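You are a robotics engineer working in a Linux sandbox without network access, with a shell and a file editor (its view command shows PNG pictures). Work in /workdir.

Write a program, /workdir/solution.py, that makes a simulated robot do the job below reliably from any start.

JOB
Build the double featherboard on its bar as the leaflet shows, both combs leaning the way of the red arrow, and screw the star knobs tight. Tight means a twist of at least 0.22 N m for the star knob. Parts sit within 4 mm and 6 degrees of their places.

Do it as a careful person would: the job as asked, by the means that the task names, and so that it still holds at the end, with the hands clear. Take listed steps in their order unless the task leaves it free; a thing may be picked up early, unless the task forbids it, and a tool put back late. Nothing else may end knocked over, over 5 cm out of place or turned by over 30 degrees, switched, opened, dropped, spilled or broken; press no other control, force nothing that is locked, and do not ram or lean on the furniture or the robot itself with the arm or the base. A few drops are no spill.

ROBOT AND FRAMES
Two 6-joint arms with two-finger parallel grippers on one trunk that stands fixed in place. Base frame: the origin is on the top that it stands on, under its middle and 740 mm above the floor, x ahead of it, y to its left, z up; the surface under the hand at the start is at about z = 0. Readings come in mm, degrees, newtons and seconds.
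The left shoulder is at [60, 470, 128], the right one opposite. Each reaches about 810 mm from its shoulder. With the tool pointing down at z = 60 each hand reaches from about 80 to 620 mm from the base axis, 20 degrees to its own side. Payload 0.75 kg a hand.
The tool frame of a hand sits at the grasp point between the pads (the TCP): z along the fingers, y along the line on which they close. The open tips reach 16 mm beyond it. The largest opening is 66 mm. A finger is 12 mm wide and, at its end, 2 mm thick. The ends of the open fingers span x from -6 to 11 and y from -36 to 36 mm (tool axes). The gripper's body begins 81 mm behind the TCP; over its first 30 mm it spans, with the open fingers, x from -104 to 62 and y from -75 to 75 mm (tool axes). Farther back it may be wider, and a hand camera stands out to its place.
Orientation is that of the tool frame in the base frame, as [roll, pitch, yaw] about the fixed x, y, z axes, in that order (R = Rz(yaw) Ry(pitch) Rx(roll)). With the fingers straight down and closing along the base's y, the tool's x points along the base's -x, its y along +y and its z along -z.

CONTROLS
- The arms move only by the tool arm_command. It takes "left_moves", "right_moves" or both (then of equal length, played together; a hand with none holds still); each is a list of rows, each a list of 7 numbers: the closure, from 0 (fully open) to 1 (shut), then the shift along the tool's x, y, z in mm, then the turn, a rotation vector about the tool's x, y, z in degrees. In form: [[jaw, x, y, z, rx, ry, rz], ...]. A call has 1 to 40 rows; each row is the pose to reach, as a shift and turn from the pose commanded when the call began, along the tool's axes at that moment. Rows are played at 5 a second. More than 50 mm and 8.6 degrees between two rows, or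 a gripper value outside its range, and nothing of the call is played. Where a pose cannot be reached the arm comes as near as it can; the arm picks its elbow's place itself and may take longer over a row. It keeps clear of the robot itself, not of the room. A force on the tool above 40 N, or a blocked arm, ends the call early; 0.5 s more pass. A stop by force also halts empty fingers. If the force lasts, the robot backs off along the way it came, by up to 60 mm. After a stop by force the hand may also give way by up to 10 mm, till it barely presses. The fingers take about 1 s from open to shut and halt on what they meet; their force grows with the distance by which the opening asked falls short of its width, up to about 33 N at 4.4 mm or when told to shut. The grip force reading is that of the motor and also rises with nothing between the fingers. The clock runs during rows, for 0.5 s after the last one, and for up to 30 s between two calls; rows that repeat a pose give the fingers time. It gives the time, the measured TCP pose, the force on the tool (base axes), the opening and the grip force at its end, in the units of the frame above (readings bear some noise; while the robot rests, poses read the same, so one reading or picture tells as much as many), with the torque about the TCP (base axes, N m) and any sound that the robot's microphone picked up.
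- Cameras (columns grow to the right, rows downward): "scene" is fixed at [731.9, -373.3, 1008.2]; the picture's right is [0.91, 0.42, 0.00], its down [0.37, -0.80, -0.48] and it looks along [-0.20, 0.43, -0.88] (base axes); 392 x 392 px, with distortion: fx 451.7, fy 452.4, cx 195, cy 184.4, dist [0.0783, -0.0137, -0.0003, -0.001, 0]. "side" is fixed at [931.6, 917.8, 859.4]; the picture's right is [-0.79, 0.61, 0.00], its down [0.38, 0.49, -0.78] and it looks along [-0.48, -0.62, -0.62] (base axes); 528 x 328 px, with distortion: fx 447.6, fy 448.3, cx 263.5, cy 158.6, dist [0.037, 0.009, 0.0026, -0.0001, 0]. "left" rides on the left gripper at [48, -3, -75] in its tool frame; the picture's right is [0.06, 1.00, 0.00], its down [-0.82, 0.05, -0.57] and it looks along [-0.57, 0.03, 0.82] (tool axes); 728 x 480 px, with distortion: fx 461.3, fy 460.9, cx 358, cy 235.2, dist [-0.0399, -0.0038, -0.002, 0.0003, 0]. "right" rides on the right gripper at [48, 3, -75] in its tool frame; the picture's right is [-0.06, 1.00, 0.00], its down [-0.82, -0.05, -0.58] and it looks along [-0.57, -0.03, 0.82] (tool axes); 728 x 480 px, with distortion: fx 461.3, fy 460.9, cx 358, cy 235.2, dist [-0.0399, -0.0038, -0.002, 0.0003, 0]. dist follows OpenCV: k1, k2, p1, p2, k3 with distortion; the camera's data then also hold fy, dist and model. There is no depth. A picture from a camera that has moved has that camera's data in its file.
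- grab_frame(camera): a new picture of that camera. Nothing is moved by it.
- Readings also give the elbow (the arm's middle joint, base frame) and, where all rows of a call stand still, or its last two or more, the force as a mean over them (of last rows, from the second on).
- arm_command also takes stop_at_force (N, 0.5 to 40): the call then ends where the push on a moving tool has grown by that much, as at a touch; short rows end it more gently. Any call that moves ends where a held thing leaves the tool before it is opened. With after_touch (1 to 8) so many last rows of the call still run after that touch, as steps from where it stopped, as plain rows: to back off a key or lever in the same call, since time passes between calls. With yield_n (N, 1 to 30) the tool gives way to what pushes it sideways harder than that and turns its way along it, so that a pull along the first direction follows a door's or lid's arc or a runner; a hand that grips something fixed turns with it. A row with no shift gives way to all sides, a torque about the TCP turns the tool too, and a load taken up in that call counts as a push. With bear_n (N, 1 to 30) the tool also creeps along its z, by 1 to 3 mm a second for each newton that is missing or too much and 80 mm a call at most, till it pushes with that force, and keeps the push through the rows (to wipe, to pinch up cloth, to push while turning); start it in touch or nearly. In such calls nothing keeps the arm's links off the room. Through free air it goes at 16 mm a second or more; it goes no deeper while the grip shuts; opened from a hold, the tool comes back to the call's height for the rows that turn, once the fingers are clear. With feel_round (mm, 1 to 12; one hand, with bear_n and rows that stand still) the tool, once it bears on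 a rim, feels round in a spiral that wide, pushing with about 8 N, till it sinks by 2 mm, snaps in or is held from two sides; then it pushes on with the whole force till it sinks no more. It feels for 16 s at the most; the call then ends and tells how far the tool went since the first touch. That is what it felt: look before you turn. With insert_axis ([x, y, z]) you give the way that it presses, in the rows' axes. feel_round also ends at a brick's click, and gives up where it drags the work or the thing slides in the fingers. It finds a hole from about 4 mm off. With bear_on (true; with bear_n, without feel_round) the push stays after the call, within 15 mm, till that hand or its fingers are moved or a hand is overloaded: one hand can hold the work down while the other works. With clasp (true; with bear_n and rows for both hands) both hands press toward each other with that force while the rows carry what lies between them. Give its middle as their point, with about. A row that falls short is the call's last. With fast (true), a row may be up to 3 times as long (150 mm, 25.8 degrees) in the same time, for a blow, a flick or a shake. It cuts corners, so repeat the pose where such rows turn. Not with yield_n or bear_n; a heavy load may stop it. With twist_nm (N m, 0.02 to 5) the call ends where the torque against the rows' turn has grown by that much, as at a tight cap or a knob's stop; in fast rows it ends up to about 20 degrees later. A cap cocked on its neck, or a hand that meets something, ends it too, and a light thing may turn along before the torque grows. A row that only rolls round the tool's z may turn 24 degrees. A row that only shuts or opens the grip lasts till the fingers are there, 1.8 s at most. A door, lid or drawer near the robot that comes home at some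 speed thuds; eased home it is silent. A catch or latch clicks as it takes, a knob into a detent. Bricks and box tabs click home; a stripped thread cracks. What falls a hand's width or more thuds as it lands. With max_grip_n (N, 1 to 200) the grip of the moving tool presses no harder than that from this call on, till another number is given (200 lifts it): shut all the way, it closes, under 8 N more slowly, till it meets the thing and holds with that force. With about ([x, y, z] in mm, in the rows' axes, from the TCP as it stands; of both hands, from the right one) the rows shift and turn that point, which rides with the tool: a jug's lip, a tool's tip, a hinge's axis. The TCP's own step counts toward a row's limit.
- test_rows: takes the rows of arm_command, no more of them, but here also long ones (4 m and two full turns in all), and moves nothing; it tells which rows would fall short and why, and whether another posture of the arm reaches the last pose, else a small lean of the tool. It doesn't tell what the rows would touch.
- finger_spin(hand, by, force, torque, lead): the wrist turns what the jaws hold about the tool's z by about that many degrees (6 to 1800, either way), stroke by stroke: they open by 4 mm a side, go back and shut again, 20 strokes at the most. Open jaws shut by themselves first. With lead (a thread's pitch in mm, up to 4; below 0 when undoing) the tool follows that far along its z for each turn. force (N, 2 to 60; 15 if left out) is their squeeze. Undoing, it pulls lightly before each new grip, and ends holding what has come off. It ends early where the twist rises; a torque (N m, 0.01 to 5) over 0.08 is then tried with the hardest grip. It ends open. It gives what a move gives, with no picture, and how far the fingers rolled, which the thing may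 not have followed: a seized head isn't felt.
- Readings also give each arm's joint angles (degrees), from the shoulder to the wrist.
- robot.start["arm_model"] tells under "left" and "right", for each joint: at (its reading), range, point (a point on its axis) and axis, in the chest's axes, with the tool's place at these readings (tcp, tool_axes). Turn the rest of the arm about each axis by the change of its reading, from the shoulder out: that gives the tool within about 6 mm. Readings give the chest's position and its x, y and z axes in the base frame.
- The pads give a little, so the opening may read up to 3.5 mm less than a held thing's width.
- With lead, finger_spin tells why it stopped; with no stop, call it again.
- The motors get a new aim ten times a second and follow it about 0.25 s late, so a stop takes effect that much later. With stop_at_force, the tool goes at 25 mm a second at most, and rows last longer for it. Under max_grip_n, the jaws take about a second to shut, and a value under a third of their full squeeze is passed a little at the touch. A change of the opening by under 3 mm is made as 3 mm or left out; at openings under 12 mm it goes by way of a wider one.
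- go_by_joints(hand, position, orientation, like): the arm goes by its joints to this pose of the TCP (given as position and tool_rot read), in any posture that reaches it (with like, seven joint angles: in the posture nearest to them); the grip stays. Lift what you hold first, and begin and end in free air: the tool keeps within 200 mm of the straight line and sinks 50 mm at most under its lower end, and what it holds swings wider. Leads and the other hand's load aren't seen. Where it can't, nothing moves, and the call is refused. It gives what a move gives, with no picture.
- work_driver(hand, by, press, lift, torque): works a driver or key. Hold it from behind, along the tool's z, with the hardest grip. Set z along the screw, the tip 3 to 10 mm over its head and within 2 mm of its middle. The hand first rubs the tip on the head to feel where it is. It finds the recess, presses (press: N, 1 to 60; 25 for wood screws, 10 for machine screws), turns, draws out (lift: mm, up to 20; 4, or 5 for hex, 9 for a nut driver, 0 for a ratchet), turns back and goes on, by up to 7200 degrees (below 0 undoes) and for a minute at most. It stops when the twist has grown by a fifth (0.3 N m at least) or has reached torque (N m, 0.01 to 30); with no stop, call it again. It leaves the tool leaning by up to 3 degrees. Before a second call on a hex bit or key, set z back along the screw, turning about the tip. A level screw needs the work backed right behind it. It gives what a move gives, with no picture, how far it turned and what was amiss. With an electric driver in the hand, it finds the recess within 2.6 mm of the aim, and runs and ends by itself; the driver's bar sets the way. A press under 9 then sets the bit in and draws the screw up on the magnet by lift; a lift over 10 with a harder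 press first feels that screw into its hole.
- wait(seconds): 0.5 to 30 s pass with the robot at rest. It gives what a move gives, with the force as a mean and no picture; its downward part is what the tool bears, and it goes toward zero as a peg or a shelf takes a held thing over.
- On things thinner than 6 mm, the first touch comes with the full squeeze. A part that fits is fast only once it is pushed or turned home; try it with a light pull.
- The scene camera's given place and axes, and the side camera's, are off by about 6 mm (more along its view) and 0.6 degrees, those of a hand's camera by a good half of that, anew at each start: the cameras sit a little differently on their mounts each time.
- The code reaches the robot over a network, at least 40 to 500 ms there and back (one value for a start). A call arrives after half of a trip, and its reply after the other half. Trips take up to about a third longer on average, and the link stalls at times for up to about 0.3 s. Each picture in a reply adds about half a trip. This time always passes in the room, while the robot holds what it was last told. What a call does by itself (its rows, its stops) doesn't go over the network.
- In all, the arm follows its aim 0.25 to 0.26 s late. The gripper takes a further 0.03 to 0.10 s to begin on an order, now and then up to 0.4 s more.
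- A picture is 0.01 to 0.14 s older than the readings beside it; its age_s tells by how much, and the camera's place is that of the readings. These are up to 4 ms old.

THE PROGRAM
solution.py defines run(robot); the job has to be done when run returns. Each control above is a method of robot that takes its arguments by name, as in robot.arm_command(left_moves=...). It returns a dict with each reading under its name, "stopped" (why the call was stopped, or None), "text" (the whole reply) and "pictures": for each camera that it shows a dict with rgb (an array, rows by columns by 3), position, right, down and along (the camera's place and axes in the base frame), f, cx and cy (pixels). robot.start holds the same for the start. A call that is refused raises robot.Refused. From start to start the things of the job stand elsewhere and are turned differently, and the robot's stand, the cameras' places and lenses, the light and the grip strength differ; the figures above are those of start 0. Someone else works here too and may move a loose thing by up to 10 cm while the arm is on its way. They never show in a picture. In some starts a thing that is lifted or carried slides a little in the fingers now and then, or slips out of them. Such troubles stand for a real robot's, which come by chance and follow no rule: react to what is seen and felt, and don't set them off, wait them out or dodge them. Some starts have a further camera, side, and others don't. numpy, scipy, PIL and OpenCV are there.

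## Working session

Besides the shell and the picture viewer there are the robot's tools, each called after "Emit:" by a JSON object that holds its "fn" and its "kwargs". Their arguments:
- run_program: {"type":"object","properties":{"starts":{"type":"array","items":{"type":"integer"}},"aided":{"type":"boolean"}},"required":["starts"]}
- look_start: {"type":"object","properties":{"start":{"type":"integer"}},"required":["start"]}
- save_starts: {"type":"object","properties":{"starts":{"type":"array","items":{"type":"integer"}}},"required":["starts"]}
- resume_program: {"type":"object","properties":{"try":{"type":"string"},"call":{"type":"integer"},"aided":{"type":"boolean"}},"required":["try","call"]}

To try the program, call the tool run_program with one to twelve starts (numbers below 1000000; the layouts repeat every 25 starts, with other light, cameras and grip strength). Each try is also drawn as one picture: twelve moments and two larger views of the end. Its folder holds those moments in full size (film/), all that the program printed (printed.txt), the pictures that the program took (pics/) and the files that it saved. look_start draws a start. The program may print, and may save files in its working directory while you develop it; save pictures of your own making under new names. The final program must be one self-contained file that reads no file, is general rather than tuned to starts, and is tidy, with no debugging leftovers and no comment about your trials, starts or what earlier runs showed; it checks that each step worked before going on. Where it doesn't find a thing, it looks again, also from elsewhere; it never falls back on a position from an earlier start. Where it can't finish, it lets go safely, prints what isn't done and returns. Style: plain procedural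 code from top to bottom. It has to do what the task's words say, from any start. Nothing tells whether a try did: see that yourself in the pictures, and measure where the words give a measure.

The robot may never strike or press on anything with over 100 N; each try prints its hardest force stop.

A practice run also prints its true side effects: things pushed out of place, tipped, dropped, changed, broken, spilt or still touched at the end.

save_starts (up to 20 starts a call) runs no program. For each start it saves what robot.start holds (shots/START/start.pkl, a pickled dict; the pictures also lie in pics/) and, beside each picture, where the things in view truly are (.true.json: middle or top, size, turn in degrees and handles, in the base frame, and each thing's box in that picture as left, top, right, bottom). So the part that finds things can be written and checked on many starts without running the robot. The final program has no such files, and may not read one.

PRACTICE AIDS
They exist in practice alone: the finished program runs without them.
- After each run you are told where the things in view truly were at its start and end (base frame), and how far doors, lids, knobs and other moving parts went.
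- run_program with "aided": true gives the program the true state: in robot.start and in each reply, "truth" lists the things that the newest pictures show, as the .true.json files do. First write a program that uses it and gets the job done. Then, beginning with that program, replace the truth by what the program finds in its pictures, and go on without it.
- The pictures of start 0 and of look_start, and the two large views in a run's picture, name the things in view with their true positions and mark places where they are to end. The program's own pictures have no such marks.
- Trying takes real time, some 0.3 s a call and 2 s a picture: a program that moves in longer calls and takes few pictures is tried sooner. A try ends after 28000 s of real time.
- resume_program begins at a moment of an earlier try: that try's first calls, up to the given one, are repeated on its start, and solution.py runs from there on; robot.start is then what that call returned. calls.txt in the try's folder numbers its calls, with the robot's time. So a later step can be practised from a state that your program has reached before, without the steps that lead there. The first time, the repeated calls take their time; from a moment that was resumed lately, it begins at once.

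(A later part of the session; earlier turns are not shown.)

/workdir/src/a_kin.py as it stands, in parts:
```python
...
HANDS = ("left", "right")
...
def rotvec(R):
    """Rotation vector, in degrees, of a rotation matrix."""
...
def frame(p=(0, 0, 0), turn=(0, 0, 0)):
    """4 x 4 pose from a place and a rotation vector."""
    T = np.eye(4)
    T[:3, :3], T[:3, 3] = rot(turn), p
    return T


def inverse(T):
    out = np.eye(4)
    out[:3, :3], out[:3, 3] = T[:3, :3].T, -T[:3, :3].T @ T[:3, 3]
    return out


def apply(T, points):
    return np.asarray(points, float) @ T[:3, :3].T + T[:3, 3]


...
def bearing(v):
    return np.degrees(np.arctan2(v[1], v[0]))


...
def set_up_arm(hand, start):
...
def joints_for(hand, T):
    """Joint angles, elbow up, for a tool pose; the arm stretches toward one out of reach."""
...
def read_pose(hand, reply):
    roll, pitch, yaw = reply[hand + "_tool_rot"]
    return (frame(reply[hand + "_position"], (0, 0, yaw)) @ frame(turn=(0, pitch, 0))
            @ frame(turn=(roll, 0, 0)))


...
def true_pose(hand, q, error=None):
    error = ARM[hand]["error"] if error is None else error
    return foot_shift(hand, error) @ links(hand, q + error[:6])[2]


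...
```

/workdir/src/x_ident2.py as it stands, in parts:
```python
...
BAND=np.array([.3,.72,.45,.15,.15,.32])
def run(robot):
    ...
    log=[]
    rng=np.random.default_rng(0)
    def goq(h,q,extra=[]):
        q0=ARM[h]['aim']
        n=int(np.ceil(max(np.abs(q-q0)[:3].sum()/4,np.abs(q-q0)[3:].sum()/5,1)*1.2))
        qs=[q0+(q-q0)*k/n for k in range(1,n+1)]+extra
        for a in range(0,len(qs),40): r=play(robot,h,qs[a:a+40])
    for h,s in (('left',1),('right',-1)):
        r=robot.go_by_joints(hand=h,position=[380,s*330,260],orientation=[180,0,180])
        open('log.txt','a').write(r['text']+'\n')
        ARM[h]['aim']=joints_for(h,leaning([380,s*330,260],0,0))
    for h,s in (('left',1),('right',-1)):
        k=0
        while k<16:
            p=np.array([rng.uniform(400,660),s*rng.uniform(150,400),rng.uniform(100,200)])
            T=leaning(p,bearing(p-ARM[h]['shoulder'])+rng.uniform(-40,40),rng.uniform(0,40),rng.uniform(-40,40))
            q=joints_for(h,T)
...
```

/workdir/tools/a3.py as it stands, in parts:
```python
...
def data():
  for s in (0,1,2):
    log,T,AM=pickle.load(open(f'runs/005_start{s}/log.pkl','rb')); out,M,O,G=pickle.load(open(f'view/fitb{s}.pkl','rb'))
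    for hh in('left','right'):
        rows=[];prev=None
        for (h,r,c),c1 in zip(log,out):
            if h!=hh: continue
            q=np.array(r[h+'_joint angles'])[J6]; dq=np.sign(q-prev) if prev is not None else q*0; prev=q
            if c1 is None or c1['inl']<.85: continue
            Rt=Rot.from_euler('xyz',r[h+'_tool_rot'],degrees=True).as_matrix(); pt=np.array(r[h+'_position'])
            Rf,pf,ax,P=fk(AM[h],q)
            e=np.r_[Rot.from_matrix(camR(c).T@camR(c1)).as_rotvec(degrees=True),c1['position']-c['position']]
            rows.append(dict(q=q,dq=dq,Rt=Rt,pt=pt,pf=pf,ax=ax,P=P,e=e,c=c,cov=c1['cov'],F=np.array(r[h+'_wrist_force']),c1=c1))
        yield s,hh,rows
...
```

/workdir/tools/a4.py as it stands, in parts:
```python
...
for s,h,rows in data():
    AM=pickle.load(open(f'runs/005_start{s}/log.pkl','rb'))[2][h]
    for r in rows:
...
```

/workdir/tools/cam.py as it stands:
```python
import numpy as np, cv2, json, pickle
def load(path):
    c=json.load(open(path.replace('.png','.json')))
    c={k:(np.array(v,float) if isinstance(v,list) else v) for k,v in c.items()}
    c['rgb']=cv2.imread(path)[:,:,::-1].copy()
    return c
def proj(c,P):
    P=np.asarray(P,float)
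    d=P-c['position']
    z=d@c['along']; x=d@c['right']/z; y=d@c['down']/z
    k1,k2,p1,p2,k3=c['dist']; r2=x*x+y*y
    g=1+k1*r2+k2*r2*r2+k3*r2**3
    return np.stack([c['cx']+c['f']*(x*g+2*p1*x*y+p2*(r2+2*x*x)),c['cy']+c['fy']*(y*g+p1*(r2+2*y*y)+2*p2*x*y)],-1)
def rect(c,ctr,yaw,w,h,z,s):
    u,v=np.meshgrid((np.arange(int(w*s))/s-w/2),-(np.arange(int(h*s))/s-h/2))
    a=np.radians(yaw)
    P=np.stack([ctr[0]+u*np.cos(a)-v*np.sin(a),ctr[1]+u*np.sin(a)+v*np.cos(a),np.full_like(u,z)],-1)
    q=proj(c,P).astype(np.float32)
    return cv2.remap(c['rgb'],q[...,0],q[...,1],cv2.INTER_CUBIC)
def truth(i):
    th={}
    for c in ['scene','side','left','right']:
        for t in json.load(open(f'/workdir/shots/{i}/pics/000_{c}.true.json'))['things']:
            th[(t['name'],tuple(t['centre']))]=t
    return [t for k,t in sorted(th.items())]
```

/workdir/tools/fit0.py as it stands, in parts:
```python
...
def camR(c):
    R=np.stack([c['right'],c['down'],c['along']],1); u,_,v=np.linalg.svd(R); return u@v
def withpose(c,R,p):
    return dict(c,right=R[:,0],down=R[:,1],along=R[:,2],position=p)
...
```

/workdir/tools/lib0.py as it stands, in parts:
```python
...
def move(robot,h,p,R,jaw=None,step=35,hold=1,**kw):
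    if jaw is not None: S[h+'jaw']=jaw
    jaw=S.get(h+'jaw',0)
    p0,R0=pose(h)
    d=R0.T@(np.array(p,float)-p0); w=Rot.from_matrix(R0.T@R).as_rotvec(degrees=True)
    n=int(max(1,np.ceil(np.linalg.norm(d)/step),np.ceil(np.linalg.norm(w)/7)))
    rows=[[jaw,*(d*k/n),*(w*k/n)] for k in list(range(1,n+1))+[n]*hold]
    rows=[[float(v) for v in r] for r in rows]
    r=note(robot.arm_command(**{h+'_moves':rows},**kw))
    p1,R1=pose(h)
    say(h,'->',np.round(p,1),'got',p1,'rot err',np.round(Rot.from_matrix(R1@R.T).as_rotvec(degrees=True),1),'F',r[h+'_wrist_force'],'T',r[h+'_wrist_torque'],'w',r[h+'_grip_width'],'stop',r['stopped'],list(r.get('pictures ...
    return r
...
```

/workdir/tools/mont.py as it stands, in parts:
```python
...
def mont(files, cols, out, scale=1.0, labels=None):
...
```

```bash
cd /workdir
python3 - <<'E'
import sys; sys.path.insert(0,'tools')
from fit0 import *
from cam import rect
def grid(im,w,h,s,st=5):
    im=im[:,:,::-1].copy()
    for x in range(-int(w/2/st)*st,int(w/2)+1,st):
        X=int((x+w/2)*s); im[::6,X%im.shape[1]]=(255,0,0); cv2.putText(im,str(x),(X,10),0,.35,(0,0,255))
    for y in range(-int(h/2/st)*st,int(h/2)+1,st):
        Y=int((h/2-y)*s); im[Y%im.shape[0],::6]=(255,0,0); cv2.putText(im,str(y),(0,Y),0,.35,(0,0,255))
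    return im
log,T,am=pickle.load(open(f'runs/006_start1/log.pkl','rb'))
out,M,O,G=pickle.load(open('view/fitb1.pkl','rb'))
sys.path.insert(0,'src')
from a_kin import *
import a_kin
st=pickle.load(open('shots/1/start.pkl','rb'))
def campose(c):
    T=np.eye(4); T[:3,:3]=camR(c); T[:3,3]=c['position']; return T
ERR={}
for s in (0,1,2):
  st=pickle.load(open(f'shots/{s}/start.pkl','rb'))
  L,_,_=pickle.load(open(f'runs/005_start{s}/log.pkl','rb')); fo=pickle.load(open(f'view/fitb{s}.pkl','rb'))[0]
  for h in HANDS:
    set_up_arm(h,st); mount=inverse(read_pose(h,st))@campose(st['pictures'][h])
    D=[(joints_for(h,campose(c)@inverse(mount)),campose(c1),np.linalg.cholesky(np.linalg.inv(c1['cov']+np.diag([.02]*3+[.05]*3)**2)).T) for (hh,r,c),c1 in zip(L,fo) if hh==h and c1 and c1['inl']>.85]
    eye=lambda x,q:true_pose(h,q,x)@frame(x[12:15])@mount@frame(turn=x[15:18])
    sg=np.array([1,.5,.5,2.5,2,2.5,4,4,4,.3,.3,.3,2,2,2,.25,.25,.25])
    def err(x,q,C):
        P=eye(x,q); return np.r_[rotvec(P[:3,:3].T@C[:3,:3]),C[:3,3]-P[:3,3]]
    x=least_squares(lambda x:np.r_[np.hstack([W@err(x,q,C) for q,C,W in D]),x/sg],np.zeros(18),x_scale=sg).x
    so=least_squares(lambda x:np.r_[np.hstack([W@err(x,q,C) for q,C,W in D]),x/sg],x,x_scale=sg,loss='soft_l1'); x=so.x
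    print(s,h,x.round(2).tolist(),np.median(np.abs([err(x,q,C) for q,C,W in D]),0).round(2),np.sqrt(np.diag(np.linalg.inv(so.jac.T@so.jac)))[12:15].round(2),mount[:3,3].round(1))
    ERR[s,h]=(x,mount)
pickle.dump(ERR,open('view/err.pkl','wb'))
def fix(h,c):
    x,mount=ERR[1,h]; q=joints_for(h,campose(c)@inverse(mount)); E=true_pose(h,q,x)@frame(x[12:15])@mount@frame(turn=x[15:18])
    return withpose(c,E[:3,:3],E[:3,3])
kn=[o for o in O if o['kind']=='knob' and o['p'][1]>100][0]
c=fix('left',log[2][2]); a=grid(rect(c,kn['p'],0,50,50,31,10),50,50,10)
def plane(c,T,w,hh,s):
    u,v=np.meshgrid((np.arange(int(w*s))/s-w/2),-(np.arange(int(hh*s))/s-hh/2))
    q=proj(c,apply(T,np.stack([u,v,0*u],-1))).astype(np.float32)
    return cv2.remap(c['rgb'],q[...,0],q[...,1],cv2.INTER_CUBIC)
def upright(c,p):
    return frame(p,(0,0,bearing(p-c['position'])-90))@frame(turn=(90,0,0))
c=fix('left',log[0][2]); b=grid(plane(c,upright(c,kn['p']+[0,0,10]),50,50,10),50,50,10)
c=fix('left',log[4][2]); d=grid(plane(c,upright(c,np.array([505,90,79.])),50,50,10),50,50,10)
top=np.hstack([a,b,d])
ims=[]
for k,Rr in ((5,frame(turn=(-90,0,0))),(6,frame(turn=(0,90,0))@frame(turn=(0,0,-90)))):
    c=fix('left',log[k][2]); Tr=true_pose('right',joints_for('right',read_pose('right',log[k][1])),ERR[1,'right'][0])
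    im=plane(c,Tr@frame((0,0,-100))@Rr,250,260,3); im=(255*(im/255.)**.5).astype(np.uint8)
    ims.append(grid(im,250,260,3,20))
cv2.imwrite('view/a.png',np.vstack([top,np.hstack(ims)]))
E
```

```text
0 left [-0.23, 0.06, 0.13, 1.31, -2.16, -1.55, -6.94, -2.92, -0.77, 0.06, -0.15, -0.02, -0.96, 2.27, -4.95, 0.25, 0.11, 0.03] [0.03 0.04 0.02 0.14 0.14 0.2 ] [0.13 0.25 0.35] [ 48.2  -2.2 -75.3]
0 right [0.03, 0.17, -0.24, -0.04, 0.87, -2.72, 1.37, -1.15, -1.25, -0.13, -0.23, 0.0, 0.9, -1.33, 0.31, 0.02, -0.12, -0.09] [0.04 0.07 0.03 0.33 0.29 0.23] [0.22 0.32 0.59] [ 47.2   3.5 -74.9]
1 left [0.99, -0.13, -0.34, -3.44, 1.41, 1.73, 2.8, 2.77, -2.05, -0.42, 0.24, 0.06, 1.66, -0.51, -0.81, -0.01, 0.05, 0.06] [0.04 0.04 0.02 0.11 0.14 0.18] [0.11 0.26 0.33] [ 47.9  -1.7 -75.8]
1 right [0.33, 0.23, -0.05, -1.11, 0.06, 0.85, -1.14, -0.16, -0.4, -0.07, -0.2, 0.03, -2.05, 2.38, -1.99, 0.12, -0.15, -0.12] [0.03 0.03 0.02 0.1  0.24 0.16] [0.14 0.27 0.41] [ 46.9   3.6 -75.3]
2 left [0.63, 0.02, 0.03, -2.46, 1.0, -2.01, 4.92, 3.63, -1.27, -0.21, -0.09, 0.05, 5.01, -2.37, -4.89, -0.46, -0.02, -0.01] [0.03 0.02 0.04 0.12 0.21 0.23] [0.16 0.28 0.51] [ 48.6  -3.5 -75.2]
2 right [0.0, 0.07, -0.06, -0.15, 1.11, -3.44, 4.38, -0.03, 0.72, -0.11, -0.02, 0.0, -1.03, 1.37, -0.82, -0.03, 0.0, -0.04] [0.04 0.04 0.02 0.16 0.21 0.19] [0.13 0.25 0.38] [ 49.3   2.9 -75. ]
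```

View /workdir/view/a.png

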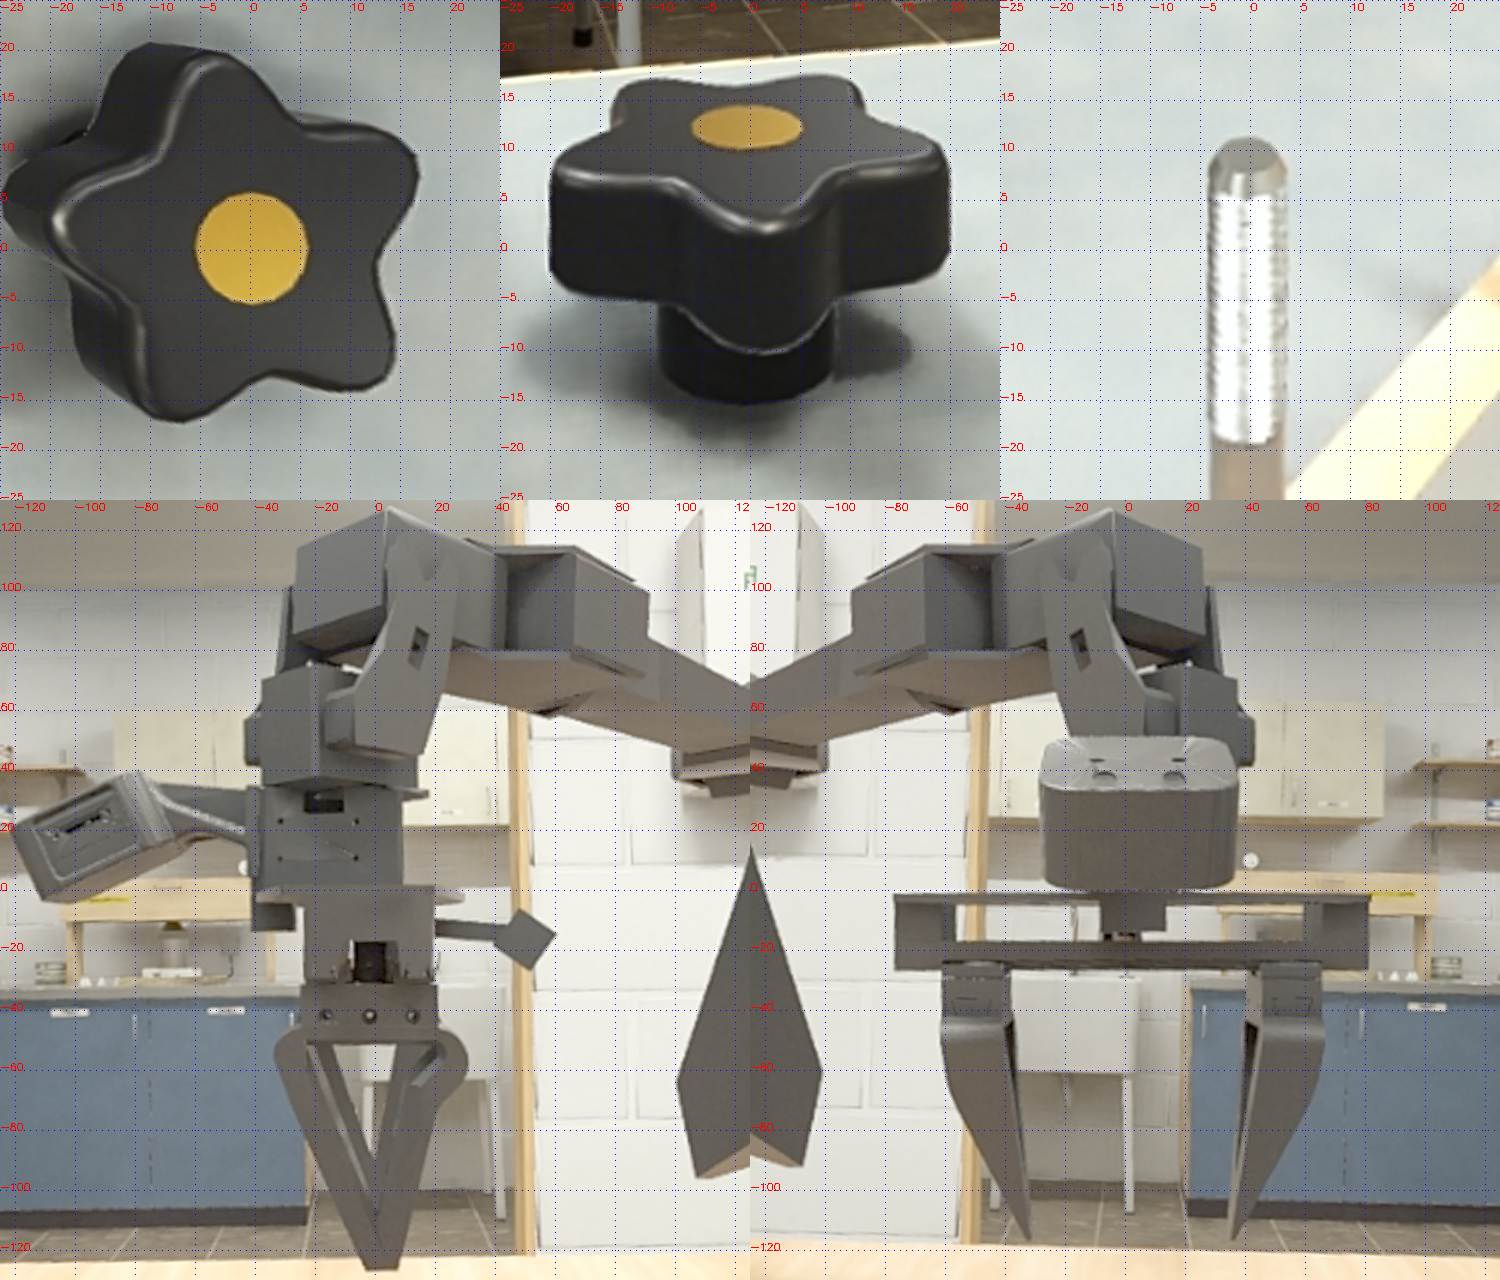

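```bash
cd /workdir
python3 - <<'E'
import sys; sys.path.insert(0,'tools')
from cam import *; from mont import mont
ims={'knob':[],'spacer':[],'washer':[]}
for i in range(25):
  for cn in ('scene',):
    c=load(f'shots/{i}/pics/000_{cn}.png')
    for t in json.load(open(f'shots/{i}/pics/000_{cn}.true.json'))['things']:
        k=t['name'].split()[-1]
        if k in ims:
            l,tp,r,b=t['box']; x,y=(l+r)//2,(tp+b)//2
            im=np.pad(c['rgb'],((20,20),(20,20),(0,0)))[y+8:y+32,x+8:x+32,::-1]
            ims[k].append(im.copy())
mont(sum([v[:50]+[v[0]*0]*(50-len(v)) for v in ims.values()],[]),17,'view/a.png',3.6)
print({k:len(v) for k,v in ims.items()})
for i in range(25):
    s=pickle.load(open(f'shots/{i}/start.pkl','rb'))
    print([(c,p['rgb'].shape[:2],round(p['f'])) for c,p in s['pictures'].items() if c in('scene','left')],s['pictures']['scene']['position'].round(),end=' | ') if i%4==0 else 0
E
```

```text
{'knob': 50, 'spacer': 50, 'washer': 50}
[('scene', (392, 392), 452), ('left', (480, 728), 461)] [ 732. -373. 1008.] | [('scene', (392, 392), 414), ('left', (480, 728), 461)] [927. 499. 877.] | [('scene', (392, 392), 545), ('left', (480, 728), 461)] [ 980. -636. 1167.] | [('scene', (392, 392), 392), ('left', (480, 728), 461)] [776. 816. 712.] | [('scene', (392, 392), 455), ('left', (480, 728), 461)] [896. 486. 866.] | [('scene', (392, 392), 443), ('left', (480, 728), 461)] [881. 589. 921.] | [('scene', (392, 392), 545), ('left', (480, 728), 461)] [1025.  842. 1145.] | 
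```

View /workdir/view/a.png

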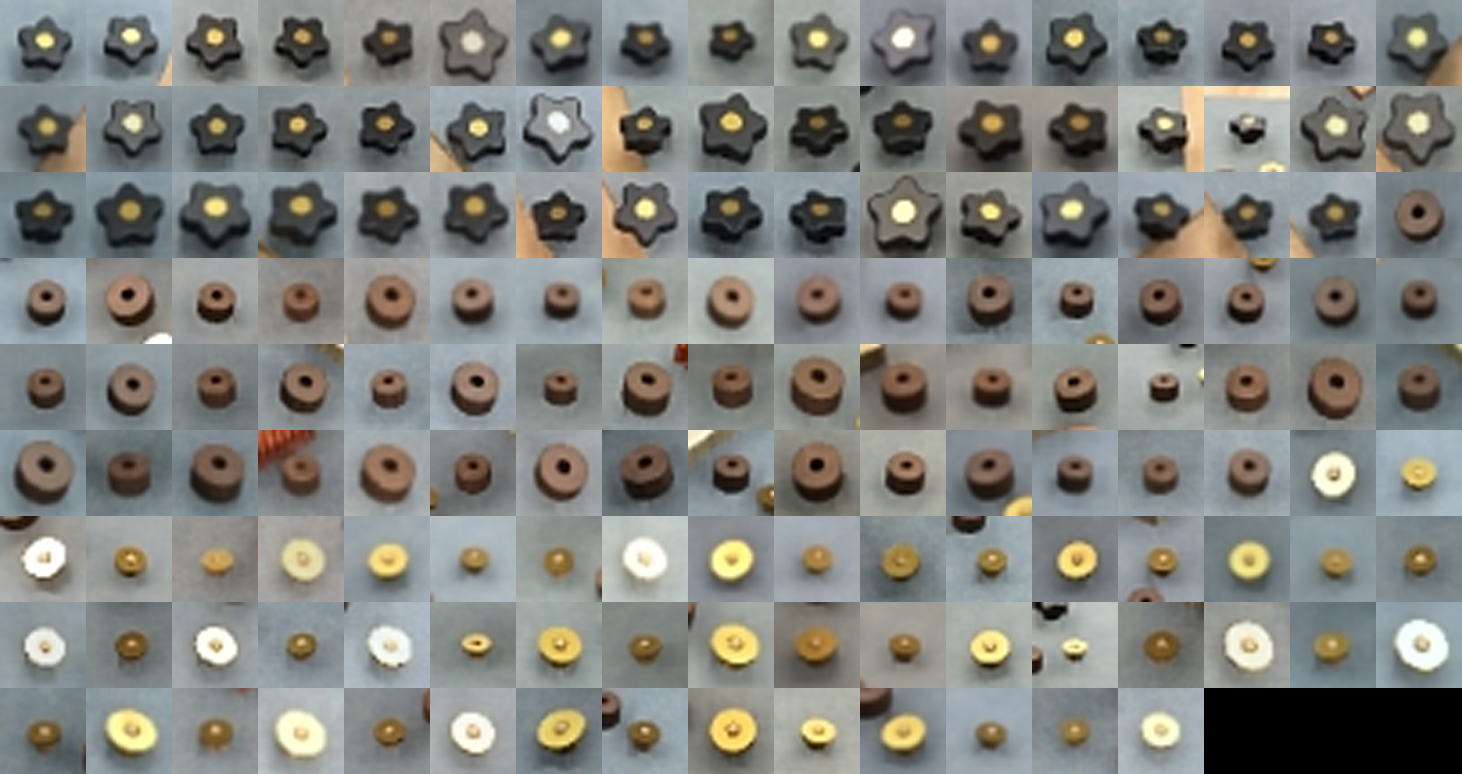

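```bash
cd /workdir; ls; ls src tools runs; cat src/a_kin.py
```

```text
pics
runs
shots
solution.py
src
start0
tools
view
runs:
002_start1
004_start0
005_start0
005_start1
005_start2
006_start1
007_start1
007_start2
008_start1
008_start2
008_start3
009_start1
009_start2
010_start1
011_start1

src:
a_kin.py
x_ident.py
x_ident2.py

tools:
a1.py
a2.py
a3.py
a4.py
a5.py
cam.py
fit0.py
lib0.py
mont.py
plot.py
import cv2
import numpy as np

HANDS = ("left", "right")
UP = np.array([0.0, 0.0, 1.0])
ARM = {}


# ---------------------------------------------------------------- poses

def rot(v):
    """Rotation matrix of a rotation vector in degrees."""
    return cv2.Rodrigues(np.radians(np.asarray(v, float)))[0]


def rotvec(R):
    """Rotation vector, in degrees, of a rotation matrix."""
    w = np.array([R[2, 1] - R[1, 2], R[0, 2] - R[2, 0], R[1, 0] - R[0, 1]]) / 2
    sine, cosine = np.linalg.norm(w), (np.trace(R) - 1) / 2
    if cosine < -0.9:
        return np.degrees(cv2.Rodrigues(np.ascontiguousarray(R))[0].ravel())
    return np.degrees(w * (np.arctan2(sine, cosine) / sine if sine > 1e-12 else 1))


def frame(p=(0, 0, 0), turn=(0, 0, 0)):
    """4 x 4 pose from a place and a rotation vector."""
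    T = np.eye(4)
    T[:3, :3], T[:3, 3] = rot(turn), p
    return T


def inverse(T):
    out = np.eye(4)
    out[:3, :3], out[:3, 3] = T[:3, :3].T, -T[:3, :3].T @ T[:3, 3]
    return out


def apply(T, points):
    return np.asarray(points, float) @ T[:3, :3].T + T[:3, 3]


def shifted(T, d):
    return frame(d) @ T


def raised(T, dz):
    return frame((0, 0, dz)) @ T


def between(A, B, t):
    """The pose a share t of the way from A to B."""
    T = A @ frame(turn=t * rotvec(A[:3, :3].T @ B[:3, :3]))
    T[:3, 3] = A[:3, 3] + t * (B[:3, 3] - A[:3, 3])
    return T


def bearing(v):
    return np.degrees(np.arctan2(v[1], v[0]))


def wrap(angle, period=360):
    return (angle + period / 2) % period - period / 2


def leaning(p, heading, lean, roll=0):
    """Tool pose at p whose fingers point down, leaning forward along a heading."""
    return frame(p, (0, 0, heading)) @ frame(turn=(0, 180 - lean, 0)) @ frame(turn=(0, 0, roll))


# ---------------------------------------------------------------- kinematics

def set_up_arm(hand, start):
    model = start["arm_model"][hand]
    points = np.array(model["point"]) + start["chest position"]
    upper = points[3] - points[1]
    ARM[hand] = {
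        "shoulder": points[1],
        "lengths": (np.linalg.norm(upper), np.linalg.norm(points[5] - points[3]),
                    np.linalg.norm(np.array(model["tcp"]) - model["point"][5])),
        "bend": np.degrees(np.arctan2(np.hypot(*upper[:2]), upper[2])) - model["at"][1],
        "range": np.array(model["range"])[[0, 1, 3, 4, 5, 6]],
        "error": np.zeros(18),
        "sag": np.zeros(6),
        "jaw": 0.0,
    }
    ARM[hand]["aim"] = joints_for(hand, read_pose(hand, start))


def links(hand, q):
    """Elbow, wrist and tool pose at joint angles q (signs as on the right arm)."""
    arm = ARM[hand]
    upper, fore, tool = arm["lengths"]
    swing = rot((0, 0, q[0]))
    elbow = arm["shoulder"] + swing @ rot((0, q[1] + arm["bend"], 0))[:, 2] * upper
    R = swing @ rot((0, q[1] + q[2] - 90, 0))
    wrist = elbow + R[:, 0] * fore
    T = np.eye(4)
    T[:3, :3] = R @ rot((q[3], 0, 0)) @ rot((0, q[4] + 90, 0)) @ rot((0, 0, q[5]))
    T[:3, 3] = wrist + T[:3, 2] * tool
    return elbow, wrist, T


def joints_for(hand, T):
    """Joint angles, elbow up, for a tool pose; the arm stretches toward one out of reach."""
    arm = ARM[hand]
    upper, fore, tool = arm["lengths"]
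    w = T[:3, 3] - T[:3, 2] * tool - arm["shoulder"]
    span = min(np.linalg.norm(w), upper + fore - 1e-6)
    rise = np.degrees(np.arctan2(w[2], np.hypot(w[0], w[1])))
    at_shoulder = np.degrees(np.arccos((upper ** 2 + span ** 2 - fore ** 2) / (2 * upper * span)))
    at_elbow = np.degrees(np.arccos((upper ** 2 + fore ** 2 - span ** 2) / (2 * upper * fore)))
    q = [bearing(w), 90 - rise - at_shoulder - arm["bend"], 180 - at_elbow + arm["bend"]]
    M = (rot((0, 0, q[0])) @ rot((0, q[1] + q[2] - 90, 0))).T @ T[:3, :3] @ rot((0, -90, 0))
    wrist = np.arctan2(M[1, 0], -M[2, 0]), np.arccos(np.clip(M[0, 0], -1, 1)), np.arctan2(M[0, 1], M[0, 2])
    return np.r_[q, np.degrees(wrist)]


def read_pose(hand, reply):
    roll, pitch, yaw = reply[hand + "_tool_rot"]
    return (frame(reply[hand + "_position"], (0, 0, yaw)) @ frame(turn=(0, pitch, 0))
            @ frame(turn=(roll, 0, 0)))


def foot_shift(hand, error):
    """How the arm's foot is off, from the error vector: joint zeros, foot, camera mount."""
    shoulder = ARM[hand]["shoulder"]
    return frame(shoulder + error[6:9], error[9:12]) @ frame(-shoulder)


def true_pose(hand, q, error=None):
    error = ARM[hand]["error"] if error is None else error
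    return foot_shift(hand, error) @ links(hand, q + error[:6])[2]


def joints_for_true(hand, T):
    error = ARM[hand]["error"]
    return joints_for(hand, inverse(foot_shift(hand, error)) @ T) - error[:6]
```

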